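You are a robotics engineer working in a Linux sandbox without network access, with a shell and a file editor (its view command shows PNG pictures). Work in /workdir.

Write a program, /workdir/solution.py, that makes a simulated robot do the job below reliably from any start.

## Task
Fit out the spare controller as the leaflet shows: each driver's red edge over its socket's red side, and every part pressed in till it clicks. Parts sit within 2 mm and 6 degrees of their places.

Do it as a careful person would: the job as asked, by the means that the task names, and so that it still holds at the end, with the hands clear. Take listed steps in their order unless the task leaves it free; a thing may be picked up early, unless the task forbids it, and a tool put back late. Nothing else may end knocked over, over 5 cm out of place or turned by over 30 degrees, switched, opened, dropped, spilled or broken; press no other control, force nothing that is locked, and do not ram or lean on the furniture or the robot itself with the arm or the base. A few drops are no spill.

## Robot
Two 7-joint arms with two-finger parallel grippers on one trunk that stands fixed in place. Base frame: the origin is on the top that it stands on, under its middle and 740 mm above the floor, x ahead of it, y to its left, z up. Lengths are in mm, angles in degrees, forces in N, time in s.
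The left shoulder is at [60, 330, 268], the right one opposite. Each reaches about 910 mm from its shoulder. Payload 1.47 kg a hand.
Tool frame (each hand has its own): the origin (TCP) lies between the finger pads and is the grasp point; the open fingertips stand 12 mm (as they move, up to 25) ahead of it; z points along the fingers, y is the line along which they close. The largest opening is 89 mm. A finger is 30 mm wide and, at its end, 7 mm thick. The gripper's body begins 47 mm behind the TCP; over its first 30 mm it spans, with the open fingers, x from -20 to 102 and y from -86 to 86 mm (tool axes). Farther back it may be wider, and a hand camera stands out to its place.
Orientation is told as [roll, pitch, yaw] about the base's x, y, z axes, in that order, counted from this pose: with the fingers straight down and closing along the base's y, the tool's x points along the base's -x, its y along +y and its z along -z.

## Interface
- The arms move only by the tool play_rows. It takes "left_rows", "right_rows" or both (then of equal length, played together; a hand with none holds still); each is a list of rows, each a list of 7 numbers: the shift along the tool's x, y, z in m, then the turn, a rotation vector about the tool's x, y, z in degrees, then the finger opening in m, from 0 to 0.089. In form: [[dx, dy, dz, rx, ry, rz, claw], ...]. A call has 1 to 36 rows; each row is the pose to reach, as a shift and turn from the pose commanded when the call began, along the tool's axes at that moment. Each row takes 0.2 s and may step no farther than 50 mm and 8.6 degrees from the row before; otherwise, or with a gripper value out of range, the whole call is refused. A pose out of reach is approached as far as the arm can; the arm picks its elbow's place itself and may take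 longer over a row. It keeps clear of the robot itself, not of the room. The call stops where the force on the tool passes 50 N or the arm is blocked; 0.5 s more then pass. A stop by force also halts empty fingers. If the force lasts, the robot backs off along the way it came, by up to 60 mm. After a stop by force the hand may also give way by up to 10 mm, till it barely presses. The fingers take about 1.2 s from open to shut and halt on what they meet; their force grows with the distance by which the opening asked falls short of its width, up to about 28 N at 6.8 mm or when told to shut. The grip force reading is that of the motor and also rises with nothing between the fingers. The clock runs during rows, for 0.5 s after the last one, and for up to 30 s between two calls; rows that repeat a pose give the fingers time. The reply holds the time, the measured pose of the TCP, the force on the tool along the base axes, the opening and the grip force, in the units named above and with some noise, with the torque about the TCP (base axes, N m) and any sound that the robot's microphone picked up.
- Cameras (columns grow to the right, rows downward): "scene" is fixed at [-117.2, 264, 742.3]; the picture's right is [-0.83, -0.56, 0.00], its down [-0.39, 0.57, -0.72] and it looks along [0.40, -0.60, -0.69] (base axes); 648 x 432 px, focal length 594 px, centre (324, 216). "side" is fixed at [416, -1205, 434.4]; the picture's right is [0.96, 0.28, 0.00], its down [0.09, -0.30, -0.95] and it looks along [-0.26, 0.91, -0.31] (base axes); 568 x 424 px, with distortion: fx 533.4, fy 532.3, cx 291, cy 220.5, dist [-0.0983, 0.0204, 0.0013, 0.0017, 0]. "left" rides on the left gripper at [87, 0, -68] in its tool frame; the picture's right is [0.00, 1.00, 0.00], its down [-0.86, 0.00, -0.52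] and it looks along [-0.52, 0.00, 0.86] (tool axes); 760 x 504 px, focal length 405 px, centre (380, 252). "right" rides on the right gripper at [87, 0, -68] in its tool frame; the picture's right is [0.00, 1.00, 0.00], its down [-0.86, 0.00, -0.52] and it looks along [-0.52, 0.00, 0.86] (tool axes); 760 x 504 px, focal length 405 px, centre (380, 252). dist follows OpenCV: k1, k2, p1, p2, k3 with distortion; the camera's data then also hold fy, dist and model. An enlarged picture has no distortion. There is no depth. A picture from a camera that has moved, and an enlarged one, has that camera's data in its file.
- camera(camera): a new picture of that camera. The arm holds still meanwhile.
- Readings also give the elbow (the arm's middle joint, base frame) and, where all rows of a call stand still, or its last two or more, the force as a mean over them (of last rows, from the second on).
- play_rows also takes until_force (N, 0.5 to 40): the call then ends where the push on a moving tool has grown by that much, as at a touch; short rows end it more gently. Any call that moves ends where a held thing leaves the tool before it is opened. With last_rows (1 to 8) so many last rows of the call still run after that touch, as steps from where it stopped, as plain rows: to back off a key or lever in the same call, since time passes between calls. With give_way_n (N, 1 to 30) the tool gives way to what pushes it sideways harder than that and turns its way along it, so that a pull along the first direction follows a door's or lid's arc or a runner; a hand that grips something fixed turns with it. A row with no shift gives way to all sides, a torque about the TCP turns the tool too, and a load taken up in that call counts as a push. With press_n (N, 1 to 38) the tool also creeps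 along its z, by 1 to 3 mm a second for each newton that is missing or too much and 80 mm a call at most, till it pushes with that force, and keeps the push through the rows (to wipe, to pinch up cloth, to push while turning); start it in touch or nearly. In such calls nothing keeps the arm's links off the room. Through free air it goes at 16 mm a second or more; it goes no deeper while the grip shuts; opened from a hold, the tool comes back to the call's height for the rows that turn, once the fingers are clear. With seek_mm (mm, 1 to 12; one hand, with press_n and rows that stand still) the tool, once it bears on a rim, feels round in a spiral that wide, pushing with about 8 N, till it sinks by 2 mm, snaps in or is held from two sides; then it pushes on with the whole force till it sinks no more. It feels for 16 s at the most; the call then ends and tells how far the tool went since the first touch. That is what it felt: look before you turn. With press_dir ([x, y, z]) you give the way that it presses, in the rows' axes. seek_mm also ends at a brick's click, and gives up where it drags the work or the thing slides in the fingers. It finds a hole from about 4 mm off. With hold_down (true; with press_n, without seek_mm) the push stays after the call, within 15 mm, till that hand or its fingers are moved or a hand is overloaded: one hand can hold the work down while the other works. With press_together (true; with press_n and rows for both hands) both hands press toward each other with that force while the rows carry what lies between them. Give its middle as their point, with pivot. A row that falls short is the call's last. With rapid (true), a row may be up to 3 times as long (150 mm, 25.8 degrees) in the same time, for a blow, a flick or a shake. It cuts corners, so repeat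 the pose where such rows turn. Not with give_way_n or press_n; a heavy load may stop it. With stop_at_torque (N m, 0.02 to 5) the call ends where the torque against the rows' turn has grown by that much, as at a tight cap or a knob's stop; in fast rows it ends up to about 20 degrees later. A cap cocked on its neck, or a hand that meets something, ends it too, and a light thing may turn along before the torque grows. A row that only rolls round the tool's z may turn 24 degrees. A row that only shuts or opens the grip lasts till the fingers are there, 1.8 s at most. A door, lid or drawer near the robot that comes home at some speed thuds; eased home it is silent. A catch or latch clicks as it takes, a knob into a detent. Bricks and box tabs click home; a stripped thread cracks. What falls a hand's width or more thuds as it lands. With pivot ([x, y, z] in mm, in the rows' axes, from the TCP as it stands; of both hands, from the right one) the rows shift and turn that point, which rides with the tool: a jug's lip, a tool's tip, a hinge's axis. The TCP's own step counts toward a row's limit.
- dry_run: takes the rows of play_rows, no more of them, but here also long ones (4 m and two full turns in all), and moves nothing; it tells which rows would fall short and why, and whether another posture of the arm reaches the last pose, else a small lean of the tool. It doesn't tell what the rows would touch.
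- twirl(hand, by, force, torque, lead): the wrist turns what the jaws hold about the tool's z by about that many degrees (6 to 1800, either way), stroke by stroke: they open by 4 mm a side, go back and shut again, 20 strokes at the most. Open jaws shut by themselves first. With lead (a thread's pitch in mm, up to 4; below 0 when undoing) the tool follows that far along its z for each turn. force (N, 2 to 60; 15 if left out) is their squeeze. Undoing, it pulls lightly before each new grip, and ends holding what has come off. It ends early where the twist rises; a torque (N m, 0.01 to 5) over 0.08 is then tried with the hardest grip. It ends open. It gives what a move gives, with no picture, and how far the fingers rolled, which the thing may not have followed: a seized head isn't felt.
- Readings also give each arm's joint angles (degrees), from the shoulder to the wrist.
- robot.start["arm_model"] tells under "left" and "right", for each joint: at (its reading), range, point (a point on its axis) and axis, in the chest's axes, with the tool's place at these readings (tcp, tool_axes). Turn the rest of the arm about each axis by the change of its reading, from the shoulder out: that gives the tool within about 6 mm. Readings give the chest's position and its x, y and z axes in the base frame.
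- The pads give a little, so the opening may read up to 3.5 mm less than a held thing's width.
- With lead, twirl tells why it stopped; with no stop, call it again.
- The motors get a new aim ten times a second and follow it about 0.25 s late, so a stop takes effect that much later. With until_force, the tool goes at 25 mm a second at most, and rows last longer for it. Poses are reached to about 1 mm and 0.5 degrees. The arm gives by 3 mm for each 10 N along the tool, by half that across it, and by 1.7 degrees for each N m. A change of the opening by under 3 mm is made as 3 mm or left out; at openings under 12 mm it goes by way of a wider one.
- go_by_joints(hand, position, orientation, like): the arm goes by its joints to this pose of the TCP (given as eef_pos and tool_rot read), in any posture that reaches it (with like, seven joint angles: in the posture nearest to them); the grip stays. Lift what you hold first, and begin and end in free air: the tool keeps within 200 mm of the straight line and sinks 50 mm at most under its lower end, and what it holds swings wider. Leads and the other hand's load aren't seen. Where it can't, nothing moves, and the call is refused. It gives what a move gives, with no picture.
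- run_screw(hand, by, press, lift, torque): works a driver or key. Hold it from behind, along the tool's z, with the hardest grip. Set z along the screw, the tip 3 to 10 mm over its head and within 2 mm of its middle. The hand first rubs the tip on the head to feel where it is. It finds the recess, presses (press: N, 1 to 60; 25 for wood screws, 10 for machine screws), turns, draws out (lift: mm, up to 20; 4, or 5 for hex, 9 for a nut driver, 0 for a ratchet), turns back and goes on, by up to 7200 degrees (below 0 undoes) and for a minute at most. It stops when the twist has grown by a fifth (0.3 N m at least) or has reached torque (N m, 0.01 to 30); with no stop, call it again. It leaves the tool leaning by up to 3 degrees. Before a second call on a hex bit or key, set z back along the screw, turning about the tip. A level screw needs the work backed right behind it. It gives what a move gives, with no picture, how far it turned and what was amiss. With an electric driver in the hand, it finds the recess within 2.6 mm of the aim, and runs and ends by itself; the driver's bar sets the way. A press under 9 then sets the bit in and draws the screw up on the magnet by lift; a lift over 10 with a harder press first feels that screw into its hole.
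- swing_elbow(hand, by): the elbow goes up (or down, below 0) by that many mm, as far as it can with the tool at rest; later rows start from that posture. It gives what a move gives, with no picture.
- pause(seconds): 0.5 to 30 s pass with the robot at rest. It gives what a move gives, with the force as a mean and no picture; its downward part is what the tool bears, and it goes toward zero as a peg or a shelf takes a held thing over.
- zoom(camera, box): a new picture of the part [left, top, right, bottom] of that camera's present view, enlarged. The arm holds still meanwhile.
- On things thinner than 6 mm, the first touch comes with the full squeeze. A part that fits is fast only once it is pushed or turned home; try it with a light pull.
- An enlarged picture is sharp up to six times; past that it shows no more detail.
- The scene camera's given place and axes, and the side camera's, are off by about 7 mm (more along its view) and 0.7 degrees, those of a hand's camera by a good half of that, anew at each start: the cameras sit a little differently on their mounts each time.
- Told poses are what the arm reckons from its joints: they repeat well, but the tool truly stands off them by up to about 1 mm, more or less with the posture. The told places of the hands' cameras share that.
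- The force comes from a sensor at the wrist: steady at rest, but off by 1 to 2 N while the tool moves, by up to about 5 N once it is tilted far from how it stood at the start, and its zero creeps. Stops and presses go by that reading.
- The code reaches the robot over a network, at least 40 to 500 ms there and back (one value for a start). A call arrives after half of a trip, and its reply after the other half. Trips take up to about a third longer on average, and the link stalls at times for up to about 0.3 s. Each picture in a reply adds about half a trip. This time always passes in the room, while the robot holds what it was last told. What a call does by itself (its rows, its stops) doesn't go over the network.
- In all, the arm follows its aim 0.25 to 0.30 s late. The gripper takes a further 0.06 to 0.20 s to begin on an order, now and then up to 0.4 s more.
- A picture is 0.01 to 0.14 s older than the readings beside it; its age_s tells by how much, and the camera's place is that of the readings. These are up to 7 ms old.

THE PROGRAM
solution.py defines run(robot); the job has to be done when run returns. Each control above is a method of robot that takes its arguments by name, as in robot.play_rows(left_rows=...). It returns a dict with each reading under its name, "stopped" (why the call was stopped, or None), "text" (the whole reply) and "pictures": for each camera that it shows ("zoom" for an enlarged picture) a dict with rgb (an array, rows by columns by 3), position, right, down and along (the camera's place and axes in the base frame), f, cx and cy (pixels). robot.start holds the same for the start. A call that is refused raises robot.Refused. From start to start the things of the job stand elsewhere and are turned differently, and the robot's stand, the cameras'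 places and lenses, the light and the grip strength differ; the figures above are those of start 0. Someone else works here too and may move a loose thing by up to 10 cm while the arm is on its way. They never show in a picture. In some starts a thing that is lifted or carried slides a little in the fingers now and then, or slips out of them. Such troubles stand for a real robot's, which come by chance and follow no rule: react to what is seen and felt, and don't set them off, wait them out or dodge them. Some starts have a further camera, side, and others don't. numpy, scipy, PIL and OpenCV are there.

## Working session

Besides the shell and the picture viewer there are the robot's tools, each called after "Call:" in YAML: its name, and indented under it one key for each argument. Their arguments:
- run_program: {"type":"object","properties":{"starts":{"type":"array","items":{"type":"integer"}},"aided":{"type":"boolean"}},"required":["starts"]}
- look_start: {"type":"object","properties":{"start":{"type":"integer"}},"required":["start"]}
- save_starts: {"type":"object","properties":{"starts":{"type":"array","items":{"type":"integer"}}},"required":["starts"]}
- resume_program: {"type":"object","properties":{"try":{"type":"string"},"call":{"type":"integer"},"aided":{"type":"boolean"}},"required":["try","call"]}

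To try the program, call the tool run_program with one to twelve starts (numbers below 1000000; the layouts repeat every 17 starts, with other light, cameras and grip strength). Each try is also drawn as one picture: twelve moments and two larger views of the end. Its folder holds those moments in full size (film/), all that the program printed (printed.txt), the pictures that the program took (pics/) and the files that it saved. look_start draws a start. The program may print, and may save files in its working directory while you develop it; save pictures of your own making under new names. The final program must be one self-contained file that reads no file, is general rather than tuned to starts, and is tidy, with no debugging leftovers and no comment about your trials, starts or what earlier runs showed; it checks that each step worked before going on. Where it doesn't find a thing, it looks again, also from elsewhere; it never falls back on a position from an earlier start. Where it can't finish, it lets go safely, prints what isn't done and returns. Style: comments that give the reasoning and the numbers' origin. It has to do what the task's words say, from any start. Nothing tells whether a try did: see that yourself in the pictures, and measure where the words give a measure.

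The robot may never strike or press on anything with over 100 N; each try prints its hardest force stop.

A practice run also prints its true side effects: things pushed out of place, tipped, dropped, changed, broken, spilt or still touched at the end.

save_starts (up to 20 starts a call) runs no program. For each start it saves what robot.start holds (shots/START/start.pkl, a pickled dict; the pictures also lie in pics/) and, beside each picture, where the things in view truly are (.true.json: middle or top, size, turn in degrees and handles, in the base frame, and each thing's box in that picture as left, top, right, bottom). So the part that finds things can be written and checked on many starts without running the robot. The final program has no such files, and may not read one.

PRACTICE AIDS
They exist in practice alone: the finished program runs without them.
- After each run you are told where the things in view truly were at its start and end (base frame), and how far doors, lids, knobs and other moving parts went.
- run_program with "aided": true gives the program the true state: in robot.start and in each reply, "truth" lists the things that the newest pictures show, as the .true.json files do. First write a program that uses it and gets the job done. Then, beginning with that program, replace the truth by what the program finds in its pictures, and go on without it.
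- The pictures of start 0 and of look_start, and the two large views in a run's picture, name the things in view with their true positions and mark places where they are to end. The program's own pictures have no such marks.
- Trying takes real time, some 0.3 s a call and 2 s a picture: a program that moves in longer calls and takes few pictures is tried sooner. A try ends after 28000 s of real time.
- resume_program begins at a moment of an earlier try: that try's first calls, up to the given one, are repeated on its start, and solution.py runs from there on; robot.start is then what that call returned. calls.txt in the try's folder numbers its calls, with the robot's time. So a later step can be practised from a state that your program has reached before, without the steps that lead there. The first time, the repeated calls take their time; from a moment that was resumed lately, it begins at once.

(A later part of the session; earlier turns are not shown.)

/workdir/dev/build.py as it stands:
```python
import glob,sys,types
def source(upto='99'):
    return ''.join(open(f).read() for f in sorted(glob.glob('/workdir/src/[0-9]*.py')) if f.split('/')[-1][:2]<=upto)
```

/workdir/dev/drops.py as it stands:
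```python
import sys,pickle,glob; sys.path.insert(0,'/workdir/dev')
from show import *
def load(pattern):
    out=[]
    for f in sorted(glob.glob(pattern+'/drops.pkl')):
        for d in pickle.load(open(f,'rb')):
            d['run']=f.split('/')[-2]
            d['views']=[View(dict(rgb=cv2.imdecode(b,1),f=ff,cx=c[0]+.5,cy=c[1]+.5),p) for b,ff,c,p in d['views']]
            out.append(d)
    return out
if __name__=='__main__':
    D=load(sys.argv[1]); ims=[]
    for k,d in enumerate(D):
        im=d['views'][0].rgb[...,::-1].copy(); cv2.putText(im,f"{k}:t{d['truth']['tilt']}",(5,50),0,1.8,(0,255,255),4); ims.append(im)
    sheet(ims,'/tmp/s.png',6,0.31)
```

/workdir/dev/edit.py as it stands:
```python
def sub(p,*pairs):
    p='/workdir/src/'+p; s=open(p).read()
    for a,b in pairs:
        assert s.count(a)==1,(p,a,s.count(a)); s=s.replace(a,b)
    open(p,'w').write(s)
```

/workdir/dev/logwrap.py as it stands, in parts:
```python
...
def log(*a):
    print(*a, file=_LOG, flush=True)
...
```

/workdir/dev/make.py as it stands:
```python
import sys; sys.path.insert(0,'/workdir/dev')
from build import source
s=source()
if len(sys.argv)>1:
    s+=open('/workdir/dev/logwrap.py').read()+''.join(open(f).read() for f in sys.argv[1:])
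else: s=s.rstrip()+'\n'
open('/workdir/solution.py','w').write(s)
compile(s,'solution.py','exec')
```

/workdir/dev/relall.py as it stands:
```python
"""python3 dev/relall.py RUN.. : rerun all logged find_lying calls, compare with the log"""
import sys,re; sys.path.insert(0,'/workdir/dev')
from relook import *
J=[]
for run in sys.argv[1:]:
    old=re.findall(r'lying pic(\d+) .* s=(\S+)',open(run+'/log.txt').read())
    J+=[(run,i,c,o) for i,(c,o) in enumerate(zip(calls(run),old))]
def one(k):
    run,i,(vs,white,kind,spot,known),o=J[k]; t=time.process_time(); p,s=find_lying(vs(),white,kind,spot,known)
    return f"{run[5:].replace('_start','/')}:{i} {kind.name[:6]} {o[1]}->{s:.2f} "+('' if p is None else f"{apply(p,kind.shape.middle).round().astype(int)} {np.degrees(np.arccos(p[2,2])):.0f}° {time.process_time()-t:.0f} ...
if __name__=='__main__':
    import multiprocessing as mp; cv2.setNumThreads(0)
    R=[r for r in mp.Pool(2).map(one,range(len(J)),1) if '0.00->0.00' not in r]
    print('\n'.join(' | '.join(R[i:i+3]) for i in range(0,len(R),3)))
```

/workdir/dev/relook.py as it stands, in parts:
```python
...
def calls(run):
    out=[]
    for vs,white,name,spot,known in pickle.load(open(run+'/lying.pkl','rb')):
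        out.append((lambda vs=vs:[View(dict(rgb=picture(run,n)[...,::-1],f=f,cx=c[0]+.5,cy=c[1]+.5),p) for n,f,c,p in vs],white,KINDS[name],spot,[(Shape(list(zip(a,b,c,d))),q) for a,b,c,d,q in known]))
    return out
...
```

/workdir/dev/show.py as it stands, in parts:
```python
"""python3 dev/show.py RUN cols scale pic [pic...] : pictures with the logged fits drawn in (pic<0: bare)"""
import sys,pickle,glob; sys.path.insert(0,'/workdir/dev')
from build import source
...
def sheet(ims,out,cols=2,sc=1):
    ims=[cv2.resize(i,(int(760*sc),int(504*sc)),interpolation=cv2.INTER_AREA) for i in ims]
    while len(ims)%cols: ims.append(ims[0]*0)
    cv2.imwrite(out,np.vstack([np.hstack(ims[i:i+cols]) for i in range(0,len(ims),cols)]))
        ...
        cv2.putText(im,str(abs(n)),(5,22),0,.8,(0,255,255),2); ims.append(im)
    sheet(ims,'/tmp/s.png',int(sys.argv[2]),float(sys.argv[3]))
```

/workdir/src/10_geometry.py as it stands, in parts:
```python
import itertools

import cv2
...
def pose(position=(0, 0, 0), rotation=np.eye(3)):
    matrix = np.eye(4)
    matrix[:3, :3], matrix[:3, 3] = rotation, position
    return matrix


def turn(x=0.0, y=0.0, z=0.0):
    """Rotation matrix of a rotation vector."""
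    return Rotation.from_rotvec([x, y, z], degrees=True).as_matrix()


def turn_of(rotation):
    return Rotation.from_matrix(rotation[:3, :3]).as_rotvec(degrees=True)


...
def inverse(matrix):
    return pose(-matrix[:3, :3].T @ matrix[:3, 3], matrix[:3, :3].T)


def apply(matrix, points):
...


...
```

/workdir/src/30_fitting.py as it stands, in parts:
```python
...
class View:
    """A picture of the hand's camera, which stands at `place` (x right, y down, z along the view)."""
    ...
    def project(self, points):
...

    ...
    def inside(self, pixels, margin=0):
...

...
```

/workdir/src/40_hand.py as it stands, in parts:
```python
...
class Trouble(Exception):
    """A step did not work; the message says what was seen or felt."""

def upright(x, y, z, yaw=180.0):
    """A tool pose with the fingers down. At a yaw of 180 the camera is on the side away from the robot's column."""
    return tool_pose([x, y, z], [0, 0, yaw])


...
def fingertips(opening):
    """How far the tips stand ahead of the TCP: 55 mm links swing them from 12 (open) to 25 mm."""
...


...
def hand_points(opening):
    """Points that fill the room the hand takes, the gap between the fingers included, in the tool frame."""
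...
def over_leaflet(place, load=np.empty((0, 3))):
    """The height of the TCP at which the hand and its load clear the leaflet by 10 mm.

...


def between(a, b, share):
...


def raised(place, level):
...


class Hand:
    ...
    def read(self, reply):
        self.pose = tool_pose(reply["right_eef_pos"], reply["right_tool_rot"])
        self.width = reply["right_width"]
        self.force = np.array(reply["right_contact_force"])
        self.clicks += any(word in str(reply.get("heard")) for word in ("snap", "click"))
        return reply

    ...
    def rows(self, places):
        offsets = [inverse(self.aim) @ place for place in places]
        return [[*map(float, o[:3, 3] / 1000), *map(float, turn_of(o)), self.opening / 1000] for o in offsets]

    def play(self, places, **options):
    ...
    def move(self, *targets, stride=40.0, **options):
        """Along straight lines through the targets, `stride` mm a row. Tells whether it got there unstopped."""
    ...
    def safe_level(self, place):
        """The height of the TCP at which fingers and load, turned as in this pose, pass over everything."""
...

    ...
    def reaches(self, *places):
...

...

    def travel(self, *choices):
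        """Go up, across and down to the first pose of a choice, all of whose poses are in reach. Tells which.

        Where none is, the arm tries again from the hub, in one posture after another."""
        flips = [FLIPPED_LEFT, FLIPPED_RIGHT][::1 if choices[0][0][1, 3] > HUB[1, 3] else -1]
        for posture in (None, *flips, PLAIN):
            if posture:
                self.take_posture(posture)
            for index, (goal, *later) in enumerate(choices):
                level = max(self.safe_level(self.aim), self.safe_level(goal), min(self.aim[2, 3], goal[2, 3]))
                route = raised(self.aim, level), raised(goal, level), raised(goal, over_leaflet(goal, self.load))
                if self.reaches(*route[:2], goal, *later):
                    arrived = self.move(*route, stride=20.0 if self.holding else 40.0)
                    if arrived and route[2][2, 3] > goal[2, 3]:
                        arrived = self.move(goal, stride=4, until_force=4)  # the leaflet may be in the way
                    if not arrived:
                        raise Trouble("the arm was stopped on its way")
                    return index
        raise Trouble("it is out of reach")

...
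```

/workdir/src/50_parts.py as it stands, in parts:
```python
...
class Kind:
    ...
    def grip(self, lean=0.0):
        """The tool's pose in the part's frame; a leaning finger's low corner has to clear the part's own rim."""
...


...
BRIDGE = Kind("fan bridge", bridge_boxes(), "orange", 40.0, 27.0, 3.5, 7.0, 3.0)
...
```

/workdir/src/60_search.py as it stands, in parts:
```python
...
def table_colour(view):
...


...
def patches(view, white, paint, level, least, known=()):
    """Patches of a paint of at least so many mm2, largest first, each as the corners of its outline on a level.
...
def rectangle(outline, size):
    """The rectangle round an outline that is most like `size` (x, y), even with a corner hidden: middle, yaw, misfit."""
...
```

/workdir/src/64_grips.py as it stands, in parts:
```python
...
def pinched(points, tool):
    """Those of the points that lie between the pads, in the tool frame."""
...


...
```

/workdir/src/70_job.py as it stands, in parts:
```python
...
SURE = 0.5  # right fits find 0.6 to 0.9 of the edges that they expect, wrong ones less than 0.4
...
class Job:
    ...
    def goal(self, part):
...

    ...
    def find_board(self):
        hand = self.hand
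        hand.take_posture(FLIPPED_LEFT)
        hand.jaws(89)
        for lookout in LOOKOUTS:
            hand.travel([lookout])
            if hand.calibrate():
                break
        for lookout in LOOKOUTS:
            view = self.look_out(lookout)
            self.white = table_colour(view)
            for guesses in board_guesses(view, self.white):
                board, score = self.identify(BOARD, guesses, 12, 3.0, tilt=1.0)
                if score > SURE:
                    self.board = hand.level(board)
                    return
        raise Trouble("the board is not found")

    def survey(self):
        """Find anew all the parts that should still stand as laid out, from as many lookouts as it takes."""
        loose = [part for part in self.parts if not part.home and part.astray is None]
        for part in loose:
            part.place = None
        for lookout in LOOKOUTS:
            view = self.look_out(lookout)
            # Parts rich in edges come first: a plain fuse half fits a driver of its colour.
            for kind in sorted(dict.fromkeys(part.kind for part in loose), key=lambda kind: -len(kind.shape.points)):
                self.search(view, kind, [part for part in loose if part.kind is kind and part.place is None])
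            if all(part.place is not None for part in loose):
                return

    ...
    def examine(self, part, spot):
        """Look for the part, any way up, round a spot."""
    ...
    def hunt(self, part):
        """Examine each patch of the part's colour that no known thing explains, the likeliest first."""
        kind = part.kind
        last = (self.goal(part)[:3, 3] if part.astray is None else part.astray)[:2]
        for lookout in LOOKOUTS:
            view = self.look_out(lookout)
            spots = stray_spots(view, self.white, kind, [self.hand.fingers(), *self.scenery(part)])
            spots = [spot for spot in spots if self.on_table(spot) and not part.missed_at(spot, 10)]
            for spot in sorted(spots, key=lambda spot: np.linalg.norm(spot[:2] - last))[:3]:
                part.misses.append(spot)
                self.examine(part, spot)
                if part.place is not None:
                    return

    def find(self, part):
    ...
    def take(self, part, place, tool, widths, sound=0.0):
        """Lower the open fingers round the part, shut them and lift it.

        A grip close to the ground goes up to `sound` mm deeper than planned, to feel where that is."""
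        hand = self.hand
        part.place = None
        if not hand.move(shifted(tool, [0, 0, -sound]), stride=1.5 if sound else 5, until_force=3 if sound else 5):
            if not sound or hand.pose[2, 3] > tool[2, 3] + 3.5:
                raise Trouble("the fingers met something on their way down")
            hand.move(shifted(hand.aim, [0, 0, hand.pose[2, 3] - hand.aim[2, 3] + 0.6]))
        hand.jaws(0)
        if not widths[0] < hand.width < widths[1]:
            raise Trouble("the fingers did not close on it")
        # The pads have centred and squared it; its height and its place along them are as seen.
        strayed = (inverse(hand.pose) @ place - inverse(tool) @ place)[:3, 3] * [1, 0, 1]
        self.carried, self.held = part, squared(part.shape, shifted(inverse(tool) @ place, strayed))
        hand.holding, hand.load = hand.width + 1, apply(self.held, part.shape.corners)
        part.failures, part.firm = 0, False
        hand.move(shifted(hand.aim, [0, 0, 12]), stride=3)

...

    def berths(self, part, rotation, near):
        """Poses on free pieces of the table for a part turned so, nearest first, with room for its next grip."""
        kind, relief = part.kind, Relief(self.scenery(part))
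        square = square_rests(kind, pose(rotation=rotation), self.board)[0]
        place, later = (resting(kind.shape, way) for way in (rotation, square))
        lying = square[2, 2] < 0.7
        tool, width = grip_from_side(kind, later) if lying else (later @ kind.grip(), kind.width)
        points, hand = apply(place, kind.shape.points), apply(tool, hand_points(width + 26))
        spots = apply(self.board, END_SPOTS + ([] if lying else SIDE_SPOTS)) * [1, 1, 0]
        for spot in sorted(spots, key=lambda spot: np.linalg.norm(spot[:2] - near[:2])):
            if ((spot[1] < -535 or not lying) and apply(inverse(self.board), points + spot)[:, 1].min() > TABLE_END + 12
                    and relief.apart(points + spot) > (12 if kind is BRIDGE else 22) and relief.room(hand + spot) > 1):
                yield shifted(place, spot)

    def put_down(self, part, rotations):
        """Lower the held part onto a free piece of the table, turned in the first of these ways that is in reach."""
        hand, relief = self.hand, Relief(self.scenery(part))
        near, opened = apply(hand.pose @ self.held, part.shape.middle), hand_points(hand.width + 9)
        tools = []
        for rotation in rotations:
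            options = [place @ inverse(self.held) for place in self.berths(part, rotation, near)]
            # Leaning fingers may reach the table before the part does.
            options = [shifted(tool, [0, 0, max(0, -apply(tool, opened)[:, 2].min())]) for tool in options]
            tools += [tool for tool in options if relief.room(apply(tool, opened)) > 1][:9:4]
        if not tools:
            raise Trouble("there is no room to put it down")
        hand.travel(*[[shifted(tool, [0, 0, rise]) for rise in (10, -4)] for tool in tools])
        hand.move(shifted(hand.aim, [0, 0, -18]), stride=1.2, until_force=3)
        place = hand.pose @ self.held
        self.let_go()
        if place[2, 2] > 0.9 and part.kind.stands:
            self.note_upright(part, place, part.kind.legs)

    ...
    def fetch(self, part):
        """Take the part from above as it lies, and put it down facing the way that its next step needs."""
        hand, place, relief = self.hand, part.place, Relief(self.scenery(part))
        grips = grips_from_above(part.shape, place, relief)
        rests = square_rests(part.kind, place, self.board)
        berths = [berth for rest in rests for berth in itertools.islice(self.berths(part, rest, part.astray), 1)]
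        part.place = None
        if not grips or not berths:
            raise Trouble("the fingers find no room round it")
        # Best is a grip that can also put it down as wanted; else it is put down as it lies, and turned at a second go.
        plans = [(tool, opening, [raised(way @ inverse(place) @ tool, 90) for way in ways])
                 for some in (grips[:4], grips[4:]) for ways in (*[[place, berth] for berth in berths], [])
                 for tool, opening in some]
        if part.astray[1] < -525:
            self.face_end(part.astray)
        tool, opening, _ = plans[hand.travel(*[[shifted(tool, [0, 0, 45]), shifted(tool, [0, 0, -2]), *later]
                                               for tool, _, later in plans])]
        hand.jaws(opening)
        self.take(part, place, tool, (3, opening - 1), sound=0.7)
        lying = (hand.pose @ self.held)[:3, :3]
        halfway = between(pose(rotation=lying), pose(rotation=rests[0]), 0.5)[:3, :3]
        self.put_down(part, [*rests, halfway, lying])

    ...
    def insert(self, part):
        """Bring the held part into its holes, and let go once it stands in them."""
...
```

```bash
cd /workdir && python3 - <<'E'
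exec(open('dev/edit.py').read())
sub('40_hand.py',
('''def upright(x, y, z''','''class OutOfReach(Trouble):
    """No posture of the arm reaches a pose."""


def upright(x, y, z'''),
('''        self.width = reply["right_width"]
''','''        self.width, self.roll = reply["right_width"], reply["right_joint angles"][-1]
'''),
('''        offsets = [inverse(self.aim) @ place for place in places]
        return [[*map(float, o[:3, 3] / 1000), *map(float, turn_of(o)), self.opening / 1000] for o in offsets]
''','''        rows, last = [], np.zeros(3)
        for offset in inverse(self.aim) @ np.array(places):
            by = turn_of(offset)  # past half a circle it has to count on, not start again from the other side
            last = min(by, by * (1 - 360 / max(np.linalg.norm(by), 1)), key=lambda by: np.linalg.norm(by - last))
            rows.append([*map(float, offset[:3, 3] / 1000), *map(float, last), self.opening / 1000])
        return rows
'''),
('''    def travel(self, *choices):''','''    def unwound(self, places):
        """The places, with one put in where the last joint, good for 175 degrees each way, has to turn the long way."""
        way, roll = [], self.roll
        for a, b in zip([self.aim, *places], places):
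            by = turn_of(inverse(a) @ b)[2]
            if abs(by) > 30 and abs(roll + by) > 165:
                halfway = between(a, b, 0.5) @ pose(rotation=turn(z=180))
                way.append(raised(halfway, self.safe_level(halfway)))
                by -= 360 * np.sign(by)
            way.append(b)
            roll += by
        return way

    def route(self, goal, *later):
        """Poses that lead up and across to above `goal`, if they, the goal and the later poses are in reach."""
        level = max(self.safe_level(self.aim), self.safe_level(goal), min(self.aim[2, 3], goal[2, 3]))
        short = [raised(self.aim, level), raised(goal, level), goal, *later]
        if self.reaches(*short):
            return short[:2]
        long = self.unwound(short)
        return self.unwound(short[:2]) if len(long) > len(short) and self.reaches(*long) else None

    def travel(self, *choices):'''),
('''                level = max(self.safe_level(self.aim), self.safe_level(goal), min(self.aim[2, 3], goal[2, 3]))
                route = raised(self.aim, level), raised(goal, level), raised(goal, over_leaflet(goal, self.load))
                if self.reaches(*route[:2], goal, *later):
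                    arrived = self.move(*route, stride=20.0 if self.holding else 40.0)
                    if arrived and route[2][2, 3] > goal[2, 3]:
''','''                route, clear = self.route(goal, *later), raised(goal, over_leaflet(goal, self.load))
                if route:
                    arrived = self.move(*route, clear, stride=20.0 if self.holding else 40.0)
                    if arrived and clear[2, 3] > goal[2, 3]:
'''),
('raise Trouble("it is out of reach")','raise OutOfReach("it is out of reach")'))
sub('70_job.py',
('''        if score > SURE:
            part.place, part.astray = place,''','''        # A part at the pictures' edge shows too few of its edges for the support to mean much.
        if score > SURE and np.linalg.norm(apply(place, kind.shape.middle) - spot) < (70 if kind is BRIDGE else 28):
            part.place, part.astray = place,'''),
('''                self.examine(part, spot)
                if part.place is not None:
                    return
''','''                with contextlib.suppress(OutOfReach):
                    self.examine(part, spot)
                if part.place is not None:
                    return
'''),
('''            if not sound or hand.pose[2, 3] > tool[2, 3] + 3.5:
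''','''            inside = pinched(apply(place, part.shape.points), hand.pose)
            if not sound or not np.any(inside[:, 2] < fingertips(hand.width) - 2.5):
'''),
('''    def berths(self, part, rotation, near):
        """Poses on free pieces of the table for a part turned so, nearest first, with room for its next grip."""''',
'''    def berths(self, part, rotation):
        """Poses on free pieces of the table for a part turned so, with room for its next grip; nearest the board first."""'''),
('key=lambda spot: np.linalg.norm(spot[:2] - near[:2])','key=lambda spot: np.linalg.norm(spot - self.board[:3, 3])'),
('''        near, opened = apply(hand.pose @ self.held, part.shape.middle), hand_points(hand.width + 9)
        tools = []
''','''        tools, opened = [], hand_points(hand.width + 9)
'''),
('self.berths(part, rotation, near)]','self.berths(part, rotation)]'),
('self.berths(part, rest, part.astray), 1)','self.berths(part, rest), 1)'),
('''        part.place = None
        if not grips or not berths:
            raise Trouble("the fingers find no room round it")
''','''        part.place = None
        if not grips or not berths:
            raise Trouble("the fingers find no room round it")
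        grips = grips[min(part.failures, len(grips) - 1):]  # what has just failed would fail again
        part.failures += 1
'''))
sub('10_geometry.py',('import itertools\n','import contextlib\nimport itertools\n'))
E
python3 - <<'E'
import pickle
s=pickle.load(open('/workdir/shots/0/start.pkl','rb')); print([k for k in s if 'joint' in k], s['right_joint angles'])
E
cat dev/logwrap.py | head -50
```

```text
['left_joint angles', 'right_joint angles'] [-87.0, -15.3, -1.6, 116.4, -0.3, 78.8, 91.5]


# ================= dev only
import pickle as _pickle, time as _time
np.set_printoptions(precision=2, suppress=True, linewidth=170)
_LOG = open('log.txt', 'w')
def log(*a):
    print(*a, file=_LOG, flush=True)
class Spy:
    def __init__(s, robot):
        s._r = robot; s.start = robot.start; s.Refused = robot.Refused; s.n = 0; s.hook = None; s.npic = 0; s.shots = []; s.verbose = True
    def __getattr__(s, name):
        f = getattr(s._r, name)
        def call(**kw):
            if s.hook: s.hook(s.n)
            s.n += 1
            opts = {k: (v if not k.endswith('rows') or k == 'last_rows' else f"{len(v)}x..{np.array(v[-1])*[1e3,1e3,1e3,1,1,1,1e3]}") for k, v in kw.items()}
            try:
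                r = f(**kw)
            except Exception as e:
                log(f'#{s.n} {name} {opts} REFUSED {e}'); raise
            if name in ('camera', 'zoom'):
                s.npic = s.n; log(f'#{s.n} {name} {kw.get("camera")}')
            elif name == 'dry_run':
                log(f'#{s.n} dry {opts} -> {r["text"][:260]!r}')
            else:
                known = ('time_s', 'left_', 'right_', 'chest')
                extra = [l for l in r['text'].split('\n') if not l.startswith(known)]
                log(f'#{s.n} {name} {opts} t={r.get("time_s")} p={r["right_eef_pos"]} r={r["right_tool_rot"]} F={r["right_contact_force"]} T={r["right_torque"]} w={r["right_width"]} g={r["right_grip_force"]} q={np.round(r["right_joint angles"]).astype(int).tolist()} stop={r["stopped"]} {extra}')
            return r
        return call
```

```bash
cd /workdir && python3 dev/make.py dev/trace.py && (OMP_NUM_THREADS=1 nohup python3 dev/lying.py 'runs/026_*' > /tmp/lying.txt 2>&1 &) ; echo ok
```

```text
ok
```

Call:
run_program:
  starts: [18,20,24,27,29,33]

```text
start 18: the program ran to its end; ended at 445 s after 383 calls; force stops 0; side effects: none; picture: runs/030_start18/film.png
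truly, at the start (base frame, mm): blue stepper driver middle [232.0, -239.0, 16.0], turned -86.0 degrees; blue stepper driver middle [281.0, -186.0, 16.0], turned -86.0 degrees; blue stepper driver middle [336.0, -232.0, 16.0], turned -86.0 degrees; gold stepper driver middle [284.0, -236.0, 16.0], turned -86.0 degrees; gold stepper driver middle [229.0, -190.0, 16.0], turned -86.0 degrees; red fuse middle [375.0, -568.0, 15.0], turned -73.0 degrees; blue fuse middle [287.0, -595.0, 15.0], turned -73.0 degrees; yellow fuse middle [331.0, -582.0, 15.0], turned -73.0 degrees; bed relay middle [419.0, -555.0, 22.0], turned -73.0 degrees; fan bridge middle [377.0, -378.0, 22.0], turned -60.0 degrees; carriage leaflet middle [549.0, 88.0, 133.0], turned -90.0 degrees; thumb nut middle [266.0, 60.0, 41.0], turned -90.0 degrees; carriage wheel middle [266.0, 60.0, 19.0], turned -90.0 degrees; thumb nut middle [266.0, 116.0, 41.0], turned -90.0 degrees; front plate middle [236.0, 88.0, 38.0], turned -90.0 degrees; carriage wheel middle [230.0, -112.0, 17.0], turned -90.0 degrees
truly, at the end (base frame, mm): blue stepper driver middle [277.0, -405.0, 26.0], turned -89.0 degrees; blue stepper driver middle [277.0, -347.0, 26.0], turned -90.0 degrees; blue stepper driver middle [277.0, -376.0, 26.0], turned -90.0 degrees; gold stepper driver middle [277.0, -434.0, 26.0], turned -90.0 degrees; gold stepper driver middle [277.0, -463.0, 26.0], turned -90.0 degrees; red fuse middle [221.0, -343.0, 25.0], turned -90.0 degrees; blue fuse middle [221.0, -381.0, 24.0], turned -90.0 degrees; yellow fuse middle [221.0, -419.0, 24.0], turned -90.0 degrees; bed relay middle [221.0, -459.0, 30.0], turned -90.0 degrees; fan bridge middle [277.0, -405.0, 36.0], turned -90.0 degrees; carriage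 leaflet middle [549.0, 88.0, 133.0], turned -90.0 degrees; thumb nut middle [266.0, 60.0, 41.0], turned -90.0 degrees; carriage wheel middle [266.0, 60.0, 19.0], turned -90.0 degrees; antistatic mat middle [282.0, -211.0, 2.0], turned -86.0 degrees; thumb nut middle [266.0, 116.0, 41.0], turned -90.0 degrees; front plate middle [236.0, 88.0, 38.0], turned -90.0 degrees
fan bridge in its posts: it is not seen in the fingers
All ten parts are pressed home.

start 20: the program ran to its end; ended at 458 s after 401 calls; force stops 0; side effects: none; picture: runs/030_start20/film.png
truly, at the start (base frame, mm): blue stepper driver middle [241.0, -240.0, 16.0], turned -100.0 degrees; blue stepper driver middle [301.0, -199.0, 16.0], turned -100.0 degrees; blue stepper driver middle [343.0, -258.0, 16.0], turned -100.0 degrees; gold stepper driver middle [292.0, -249.0, 16.0], turned -100.0 degrees; gold stepper driver middle [250.0, -190.0, 16.0], turned -100.0 degrees; red fuse middle [171.0, -607.0, 15.0], turned -104.0 degrees; blue fuse middle [81.0, -584.0, 15.0], turned -104.0 degrees; yellow fuse middle [126.0, -596.0, 15.0], turned -104.0 degrees; bed relay middle [215.0, -618.0, 22.0], turned -104.0 degrees; fan bridge middle [314.0, -430.0, 22.0], turned -108.0 degrees; carriage leaflet middle [549.0, 88.0, 133.0], turned -90.0 degrees; carriage wheel middle [230.0, -112.0, 17.0], turned -90.0 degrees; carriage wheel middle [266.0, 60.0, 19.0], turned -90.0 degrees; wheel stand middle [230.0, -112.0, 9.0], turned -90.0 degrees; antistatic mat middle [296.0, -224.0, 2.0], turned -100.0 degrees; fuse stand middle [148.0, -601.0, 7.0], turned -104.0 degrees
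truly, at the end (base frame, mm): blue stepper driver middle [277.0, -405.0, 26.0], turned -90.0 degrees; blue stepper driver middle [277.0, -347.0, 26.0], turned -90.0 degrees; blue stepper driver middle [277.0, -376.0, 26.0], turned -90.0 degrees; gold stepper driver middle [277.0, -463.0, 26.0], turned -90.0 degrees; gold stepper driver middle [277.0, -434.0, 26.0], turned -90.0 degrees; red fuse middle [221.0, -343.0, 24.0], turned -90.0 degrees; blue fuse middle [221.0, -381.0, 24.0], turned -90.0 degrees; yellow fuse middle [221.0, -419.0, 24.0], turned -90.0 degrees; bed relay middle [221.0, -459.0, 30.0], turned -90.0 degrees; fan bridge middle [277.0, -405.0, 36.0], turned -90.0 degrees; carriage leaflet middle [549.0, 88.0, 133.0], turned -90.0 degrees; thumb nut middle [266.0, 60.0, 41.0], turned -90.0 degrees; carriage wheel middle [230.0, -112.0, 17.0], turned -90.0 degrees; antistatic mat middle [296.0, -224.0, 2.0], turned -100.0 degrees; carriage wheel middle [266.0, 60.0, 19.0], turned -90.0 degrees; wheel stand middle [230.0, -112.0, 9.0], turned -90.0 degrees
All ten parts are pressed home.

start 24: the program ran to its end; ended at 373 s after 281 calls; force stops 0; side effects: none; picture: runs/030_start24/film.png
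truly, at the start (base frame, mm): blue stepper driver middle [180.0, -141.0, 16.0], turned -101.0 degrees; blue stepper driver middle [241.0, -102.0, 16.0], turned -101.0 degrees; blue stepper driver middle [282.0, -161.0, 16.0], turned -101.0 degrees; gold stepper driver middle [231.0, -151.0, 16.0], turned -101.0 degrees; gold stepper driver middle [189.0, -92.0, 16.0], turned -101.0 degrees; red fuse middle [307.0, -525.0, 15.0], turned -114.0 degrees; blue fuse middle [223.0, -487.0, 15.0], turned -114.0 degrees; yellow fuse middle [265.0, -506.0, 15.0], turned -114.0 degrees; bed relay middle [349.0, -544.0, 22.0], turned -114.0 degrees; fan bridge middle [331.0, -320.0, 22.0], turned -88.0 degrees; carriage leaflet middle [549.0, 188.0, 133.0], turned -90.0 degrees; carriage wheel middle [230.0, -12.0, 17.0], turned -90.0 degrees; thumb nut middle [266.0, 160.0, 41.0], turned -90.0 degrees; wheel stand middle [230.0, -12.0, 9.0], turned -90.0 degrees; carriage wheel middle [266.0, 160.0, 19.0], turned -90.0 degrees; antistatic mat middle [236.0, -127.0, 2.0], turned -101.0 degrees
truly, at the end (base frame, mm): blue stepper driver middle [180.0, -141.0, 16.0], turned -101.0 degrees; blue stepper driver middle [241.0, -102.0, 16.0], turned -101.0 degrees; blue stepper driver middle [282.0, -161.0, 16.0], turned -101.0 degrees; gold stepper driver middle [231.0, -151.0, 16.0], turned -101.0 degrees; gold stepper driver middle [189.0, -92.0, 16.0], turned -101.0 degrees; red fuse middle [307.0, -525.0, 15.0], turned -114.0 degrees; blue fuse middle [223.0, -487.0, 15.0], turned -114.0 degrees; yellow fuse middle [265.0, -506.0, 15.0], turned -114.0 degrees; bed relay middle [349.0, -544.0, 22.0], turned -114.0 degrees; fan bridge middle [331.0, -320.0, 22.0],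 turned -88.0 degrees; carriage leaflet middle [549.0, 188.0, 133.0], turned -90.0 degrees; controller leaflet middle [531.0, -363.0, 133.0], turned -85.0 degrees; fuse stand middle [286.0, -515.0, 7.0], turned -114.0 degrees; carriage wheel middle [230.0, -12.0, 17.0], turned -90.0 degrees; thumb nut middle [266.0, 160.0, 41.0], turned -90.0 degrees; antistatic mat middle [236.0, -127.0, 2.0], turned -101.0 degrees
blue driver in socket X: the board is not found
blue driver in socket X: the board is not found
blue driver in socket X: the board is not found
blue driver in socket X: the board is not found
blue driver in socket X: the board is not found
blue driver in socket X: the board is not found
blue driver in socket X: the board is not found
blue driver in socket X: the board is not found
blue driver in socket X: the board is not found
blue driver in socket X: the board is not found
Not done: blue driver in socket X, blue driver in socket Y, blue driver in socket Z, gold driver in socket E1, gold driver in socket E2, red fuse in the 10 A holder, blue fuse in the 15 A holder, yellow fuse in the 20 A holder, relay in its socket, fan bridge in its posts

start 27: the program ran to its end; ended at 942 s after 527 calls; force stops 0; side effects: none; picture: runs/030_start27/film.png
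truly, at the start (base frame, mm): blue stepper driver middle [148.0, -250.0, 16.0], turned -87.0 degrees; blue stepper driver middle [197.0, -198.0, 16.0], turned -87.0 degrees; blue stepper driver middle [252.0, -245.0, 16.0], turned -87.0 degrees; gold stepper driver middle [200.0, -248.0, 16.0], turned -87.0 degrees; gold stepper driver middle [145.0, -200.0, 16.0], turned -87.0 degrees; red fuse middle [249.0, -606.0, 15.0], turned -64.0 degrees; blue fuse middle [166.0, -646.0, 15.0], turned -64.0 degrees; yellow fuse middle [207.0, -626.0, 15.0], turned -64.0 degrees; bed relay middle [290.0, -586.0, 22.0], turned -64.0 degrees; fan bridge middle [312.0, -438.0, 22.0], turned -108.0 degrees; carriage leaflet middle [549.0, 88.0, 133.0], turned -90.0 degrees; thumb nut middle [266.0, 60.0, 41.0], turned -90.0 degrees; thumb nut middle [266.0, 116.0, 41.0], turned -90.0 degrees; front plate middle [236.0, 88.0, 38.0], turned -90.0 degrees; carriage wheel middle [230.0, -112.0, 17.0], turned -90.0 degrees; thumb nut middle [205.0, 88.0, 41.0], turned -90.0 degrees
truly, at the end (base frame, mm): blue stepper driver middle [247.0, -541.0, 12.0], turned -91.0 degrees; blue stepper driver middle [277.0, -376.0, 26.0], turned -90.0 degrees; blue stepper driver middle [277.0, -347.0, 26.0], turned -90.0 degrees; gold stepper driver middle [200.0, -248.0, 16.0], turned -87.0 degrees; gold stepper driver middle [145.0, -200.0, 16.0], turned -87.0 degrees; red fuse middle [249.0, -606.0, 15.0], turned -64.0 degrees; blue fuse middle [166.0, -646.0, 15.0], turned -64.0 degrees; yellow fuse middle [207.0, -626.0, 15.0], turned -64.0 degrees; bed relay middle [290.0, -586.0, 22.0], turned -64.0 degrees; fan bridge middle [358.0, -405.0, 22.0], turned -90.0 degrees; carriage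 leaflet middle [549.0, 88.0, 133.0], turned -90.0 degrees; thumb nut middle [266.0, 60.0, 41.0], turned -90.0 degrees; antistatic mat middle [198.0, -223.0, 2.0], turned -87.0 degrees; thumb nut middle [266.0, 116.0, 41.0], turned -90.0 degrees; front plate middle [236.0, 88.0, 38.0], turned -90.0 degrees; carriage wheel middle [230.0, -112.0, 17.0], turned -90.0 degrees
blue driver in socket X: its red edge is on the other side
blue driver in socket X: its red edge is on the other side
blue driver in socket X: its red edge is on the other side
blue driver in socket X: its red edge is on the other side
blue driver in socket X: its red edge is on the other side
blue driver in socket X: the fingers did not close on it
blue driver in socket Z: its red edge is on the other side
blue driver in socket Z: its red edge is on the other side
blue driver in socket Z: its red edge is on the other side
blue driver in socket Z: its red edge is on the other side
blue driver in socket Z: its red edge is on the other side
blue driver in socket Z: its red edge is on the other side
blue driver in socket Z: its red edge is on the other side
blue driver in socket Z: its red edge is on the other side
blue driver in socket Z: its red edge is on the other side
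blue driver in socket Z: its red edge is on the other side
Not done: blue driver in socket Z, gold driver in socket E1, gold driver in socket E2, red fuse in the 10 A holder, blue fuse in the 15 A holder, yellow fuse in the 20 A holder, relay in its socket, fan bridge in its posts

start 29: the program ran to its end; ended at 426 s after 360 calls; force stops 0; side effects: none; picture: runs/030_start29/film.png
truly, at the start (base frame, mm): blue stepper driver middle [182.0, -256.0, 16.0], turned -77.0 degrees; blue stepper driver middle [222.0, -196.0, 16.0], turned -77.0 degrees; blue stepper driver middle [283.0, -233.0, 16.0], turned -77.0 degrees; gold stepper driver middle [233.0, -245.0, 16.0], turned -77.0 degrees; gold stepper driver middle [171.0, -207.0, 16.0], turned -77.0 degrees; red fuse middle [262.0, -616.0, 15.0], turned -81.0 degrees; blue fuse middle [171.0, -630.0, 15.0], turned -81.0 degrees; yellow fuse middle [216.0, -623.0, 15.0], turned -81.0 degrees; bed relay middle [307.0, -608.0, 22.0], turned -81.0 degrees; fan bridge middle [361.0, -401.0, 22.0], turned -77.0 degrees; carriage leaflet middle [549.0, 88.0, 133.0], turned -90.0 degrees; thumb nut middle [266.0, 60.0, 41.0], turned -90.0 degrees; carriage wheel middle [266.0, 60.0, 19.0], turned -90.0 degrees; thumb nut middle [266.0, 116.0, 41.0], turned -90.0 degrees; carriage wheel middle [230.0, -112.0, 17.0], turned -90.0 degrees; front plate middle [236.0, 88.0, 38.0], turned -90.0 degrees
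truly, at the end (base frame, mm): blue stepper driver middle [277.0, -405.0, 26.0], turned -90.0 degrees; blue stepper driver middle [277.0, -376.0, 26.0], turned -90.0 degrees; blue stepper driver middle [277.0, -347.0, 26.0], turned -90.0 degrees; gold stepper driver middle [277.0, -463.0, 26.0], turned -90.0 degrees; gold stepper driver middle [277.0, -434.0, 26.0], turned -90.0 degrees; red fuse middle [221.0, -343.0, 24.0], turned -90.0 degrees; blue fuse middle [221.0, -381.0, 24.0], turned -90.0 degrees; yellow fuse middle [221.0, -419.0, 24.0], turned -90.0 degrees; bed relay middle [221.0, -459.0, 30.0], turned -90.0 degrees; fan bridge middle [277.0, -405.0, 36.0], turned -90.0 degrees; carriage leaflet middle [549.0, 88.0, 133.0], turned -90.0 degrees; thumb nut middle [266.0, 60.0, 41.0], turned -90.0 degrees; carriage wheel middle [266.0, 60.0, 19.0], turned -90.0 degrees; thumb nut middle [266.0, 116.0, 41.0], turned -90.0 degrees; carriage wheel middle [230.0, -112.0, 17.0], turned -90.0 degrees; front plate middle [236.0, 88.0, 38.0], turned -90.0 degrees
All ten parts are pressed home.

start 33: the program ran to its end; ended at 509 s after 400 calls; force stops 0; side effects: none; picture: runs/030_start33/film.png
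truly, at the start (base frame, mm): blue stepper driver middle [138.0, -142.0, 16.0], turned -100.0 degrees; blue stepper driver middle [198.0, -102.0, 16.0], turned -100.0 degrees; blue stepper driver middle [241.0, -160.0, 16.0], turned -100.0 degrees; gold stepper driver middle [189.0, -151.0, 16.0], turned -100.0 degrees; gold stepper driver middle [147.0, -93.0, 16.0], turned -100.0 degrees; red fuse middle [313.0, -465.0, 15.0], turned -70.0 degrees; blue fuse middle [226.0, -497.0, 15.0], turned -70.0 degrees; yellow fuse middle [270.0, -481.0, 15.0], turned -70.0 degrees; bed relay middle [356.0, -450.0, 22.0], turned -70.0 degrees; fan bridge middle [358.0, -294.0, 22.0], turned -79.0 degrees; carriage leaflet middle [549.0, 188.0, 133.0], turned -90.0 degrees; controller leaflet middle [561.0, -298.0, 133.0], turned -85.0 degrees; carriage wheel middle [230.0, -12.0, 17.0], turned -90.0 degrees; wheel stand middle [230.0, -12.0, 9.0], turned -90.0 degrees; thumb nut middle [266.0, 160.0, 41.0], turned -90.0 degrees; carriage wheel middle [266.0, 160.0, 19.0], turned -90.0 degrees
truly, at the end (base frame, mm): blue stepper driver middle [277.0, -305.0, 26.0], turned -90.0 degrees; blue stepper driver middle [277.0, -276.0, 26.0], turned -90.0 degrees; blue stepper driver middle [277.0, -247.0, 26.0], turned -90.0 degrees; gold stepper driver middle [277.0, -334.0, 26.0], turned -90.0 degrees; gold stepper driver middle [277.0, -363.0, 26.0], turned -90.0 degrees; red fuse middle [221.0, -243.0, 24.0], turned -90.0 degrees; blue fuse middle [221.0, -281.0, 24.0], turned -90.0 degrees; yellow fuse middle [221.0, -319.0, 24.0], turned -90.0 degrees; bed relay middle [221.0, -359.0, 30.0], turned -90.0 degrees; fan bridge middle [277.0, -305.0, 36.0], turned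 -90.0 degrees; carriage leaflet middle [549.0, 188.0, 133.0], turned -90.0 degrees; controller leaflet middle [561.0, -298.0, 133.0], turned -85.0 degrees; carriage wheel middle [230.0, -12.0, 17.0], turned -90.0 degrees; wheel stand middle [230.0, -12.0, 9.0], turned -90.0 degrees; thumb nut middle [266.0, 160.0, 41.0], turned -90.0 degrees; fuse stand middle [291.0, -473.0, 7.0], turned -70.0 degrees
gold driver in socket E2: it is no longer where it was seen
All ten parts are pressed home.
```

```bash
cd /workdir && cat /tmp/lying.txt | cut -c1-200; python3 dev/sum.py runs/030_start{18,20,29,33} | cut -c1-900; grep -E "locate|calibrate" runs/030_start24/log.txt | head -12 | cut -c1-190
```

```text
0 red fu s=0.82 err=0.7 tilt 88/87 cpu=4 | 1 blue f s=0.83 err=0.9 tilt 98/98 cpu=3 | 2 yellow s=0.82 err=1.2 tilt 98/98 cpu=3
3 relay s=0.72 err=0.4 tilt 90/90 cpu=6 | 4 fan br s=0.16 err=14.6 tilt 178/0 cpu=8 BAD | 5 red fu s=0.61 err=0.5 tilt 161/161 cpu=7
6 blue f s=0.79 err=0.5 tilt 180/180 cpu=3 | 7 yellow s=0.68 err=1.5 tilt 177/180 cpu=3 | 8 relay s=0.77 err=0.8 tilt 90/90 cpu=5
9 fan br s=0.17 err=15.8 tilt 178/72 cpu=8 BAD | 10 red fu s=0.80 err=0.4 tilt 87/87 cpu=3 | 11 blue f s=0.82 err=0.4 tilt 87/87 cpu=3
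12 yellow s=0.83 err=0.8 tilt 88/87 cpu=3 | 13 relay s=0.72 err=0.2 tilt 92/90 cpu=6 | 14 fan br s=0.20 err=13.2 tilt 178/0 cpu=8 BAD
15 red fu s=0.85 err=0.4 tilt 87/87 cpu=3 | 16 blue f s=0.86 err=0.6 tilt 86/87 cpu=4 | 17 yellow s=0.84 err=0.9 tilt 87/87 cpu=4
18 relay s=0.67 err=0.5 tilt 153/154 cpu=7 | 19 blue d s=0.91 err=0.5 tilt 103/103 cpu=13 | 20 gold d s=0.91 err=0.9 tilt 0/0 cpu=12
21 gold d s=0.84 err=1.1 tilt 102/102 cpu=15 | 22 red fu s=0.72 err=1.1 tilt 75/74 cpu=4 | 23 blue f s=0.81 err=0.4 tilt 87/87 cpu=4
24 yellow s=0.77 err=0.4 tilt 96/97 cpu=3 | 25 relay s=0.74 err=0.3 tilt 89/90 cpu=6 | 26 fan br s=0.33 err=7.9 tilt 172/165 cpu=14 BAD
27 red fu s=0.80 err=1.1 tilt 88/87 cpu=4 | 28 blue f s=0.86 err=0.7 tilt 86/87 cpu=4 | 29 yellow s=0.83 err=1.1 tilt 87/87 cpu=3
30 relay s=0.68 err=1.2 tilt 88/90 cpu=5 | 31 fan br s=0.16 err=37.5 tilt 178/180 cpu=9 BAD
== 030_start18 All ten parts are pressed home.
|blue X# S *13 e0.05 s0.10 |blue Y#53 *20 e0.15 s0.06 |blue Z#82 *18 e0.15 s0.07 |gold E1#111 s0.69 e0.91 s1.08 P *22 s0.02 |gold E2#154 s0.85 e1.06 s1.22 P *22 s0.04 |red 10 A#197 *13 e0.61 s0.05 |blue 15 A#228 *15 e-0.2 s0.09 |yellow 20 A#263 *8 e-0.1 s-0.2 |relay#295 *16 e-0.0 s-0.3 |bridge#329 ![insert it is not seen in the fingers #340] ![insert it is not seen in the fingers #344] ![fit it is not seen in the fingers #344] down *18 e-0.2 s-0.0
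== 030_start20 All ten parts are pressed home.
|blue X# J J J J S down *18 e0.05 s0.10 |blue Y#85 s0.80 e1.06 s1.09 P *28 s0.04 |blue Z#129 *16 e0.35 s0.09 |gold E1#157 *20 e0.34 s0.08 |gold E2#186 *16 e-0.0 s0.12 |red 10 A#218 J J J J *12 e0.1 s-0.0 |blue 15 A#260 *11 e0.21 s0.14 |yellow 20 A#289 *12 e-0.1 s-0.1 |relay#319 s3.76 e4.13 s3.70 P *21 s-0.6 |bridge#371 *14 e-0.5 s-0.0
== 030_start29 All ten parts are pressed home.
|blue X# S *22 e0.05 s0.05 |blue Y#54 *13 e-0.0 s0.05 |blue Z#82 *21 e-0.0 s0.06 |gold E1#112 s0.78 e1.07 s0.95 P *26 s-0.0 |gold E2#156 *20 e0.05 s0.08 |red 10 A#186 *11 e-0.1 s0.03 |blue 15 A#216 *12 e0.05 s-0.0 |yellow 20 A#248 s3.08 e3.11 s3.19 P *16 s0.05 |relay#296 *17 e-0.1 s-0.2 |bridge#329 *17 e-0.7 s-0.0
== 030_start33 All ten parts are pressed home.
|blue X# S *14 e0.15 s0.08 |blue Y#53 s0.79 e1.04 s1.02 P *25 s-0.0 |blue Z#96 s0.77 e1.03 s1.00 P *28 s-0.0 |gold E1#140 s0.63 e0.91 s0.88 P *22 s-0.0 |gold E2#183 ![fit it is no longer where it was seen #188] S *16 e0.05 s0.04 |red 10 A#228 *9 e0. s0.00 |blue 15 A#257 *9 e-0.1 s-0.0 |yellow 20 A#287 *12 e-0.2 s0.04 |relay#317 s3.44 e3.69 s3.44 P *23 s-0.4 |bridge#370 *16 e-0.6 s-0.1
>> calibrate
   locate pic6 n=6 g=29 r=10 -> [ 385.59 -380.19  263.9 ][179.69  -0.5   -0.25] s=0.73 d=[ -6.59  -0.6  -12.86] cpu=0.5
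<< calibrate True [ 86.13  -1.08 -67.99][-24.29 -24.54  87.24]
   locate pic11 n=112 g=10 r=12 -> [ 270.02 -304.06   18.54][1.45 0.16 8.4 ] s=0.21 d=[ 6.53 -3.41 -1.46] cpu=3.1
   locate pic16 n=112 g=10 r=12 -> [ 275.14 -305.53   23.45][-0.41 -1.51 -2.8 ] s=0.35 d=[1.21 3.62 3.45] cpu=2.8
   locate pic21 n=112 g=10 r=12 -> [ 269.22 -305.86   19.68][ 0.12 -0.88 16.28] s=0.13 d=[13.14 -4.04 -0.32] cpu=3.1
   locate pic26 n=112 g=10 r=12 -> [ 255.91 -280.04   20.47][ 0.38 -0.62 34.3 ] s=0.12 d=[ 3.46 11.08  0.47] cpu=2.8
>> calibrate
   locate pic34 n=6 g=29 r=10 -> [ 385.4  -379.44  265.51][-179.88    0.01    0.08] s=0.76 d=[ -7.25  -0.02 -11.97] cpu=0.5
<< calibrate True [ 86.07  -1.31 -68.07][-24.28 -24.45  87.15]
   locate pic39 n=112 g=10 r=12 -> [ 277.19 -304.5    22.44][-1.24 -1.04 -5.83] s=0.21 d=[6.11 6.88 2.44] cpu=3.0
   locate pic44 n=112 g=10 r=12 -> [ 276.07 -305.37   22.97][-0.29 -1.58 -2.5 ] s=0.40 d=[2.83 4.03 2.97] cpu=2.7
```

```bash
cd /workdir && cat > dev/wide.py <<'E'
"""helpers: wide views of a run with the camera pose rebuilt from the log"""
import sys,re; sys.path.insert(0,'/workdir/dev')
from show import *
import json
def wides(run):
    """[(n,View)] for each camera call; pose as told in the picture's json"""
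    calls=[(int(l.split()[0][1:]),l.split()[1]) for l in open(run+'/log.txt') if l.startswith('#') and l.split()[1] in ('zoom','camera')]
    files=sorted((f for f in glob.glob(run+'/pics/*.png') if not f.split('/')[-1].startswith('000')),key=lambda f:int(f.split('/')[-1].split('_')[0]))
    S=pickle.load(open(run+'/states.pkl','rb')); out=[]
    for (n,k),f in zip(calls,files):
        if k=='camera':
            st=pickle.loads(S[n-1]); h=st['hand']; f0,c,_=st['lens']
            out.append((n,View(dict(rgb=cv2.imread(f)[...,::-1],f=f0,cx=c[0]+.5,cy=c[1]+.5),h['pose']@h['lens_on_tool'])))
    return out
E
python3 - <<'E'
import sys; sys.path.insert(0,'/workdir/dev')
from wide import *
W=wides('runs/030_start24')[1:5]; ims=[]
for n,v in W:
    white=table_colour(v); im=v.rgb[...,::-1].copy()
    P=patches(v,white,'green',11.5,300)
    for o in P: cv2.polylines(im,[v.project(np.c_[o,np.full(len(o),11.5)]).astype(np.int32)],True,(0,255,255),1)
    print(n,white,[(cv2.contourArea(o)//1,rectangle(o,(114,150))) for o in P[:2]])
    ims.append(im)
sheet(ims,'/tmp/s.png',2,0.9)
E
```

```text
10 [172.08 156.48 135.04] [(12876.0, (array([ 235.92, -305.52]), 13, np.float64(0.6631901410546277))), (1588.0, (array([232.97, -28.67]), 42, np.float64(156.18348684643303)))]
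15 [179.88 166.09 143.64] [(12379.0, (array([ 246.36, -304.28]), -7, np.float64(5.432621742475334)))]
20 [181.52 164.73 142.45] [(10141.0, (array([ 229.04, -309.07]), 18, np.float64(1.2086213689988625))), (1471.0, (array([235.5 , -26.45]), -45, np.float64(156.02055029145168)))]
25 [193.34 174.81 151.17] [(11019.0, (array([ 228.2 , -305.11]), 33, np.float64(6.796315928952367))), (1496.0, (array([234.29, -26.44]), -47, np.float64(155.63514451757453)))]
```

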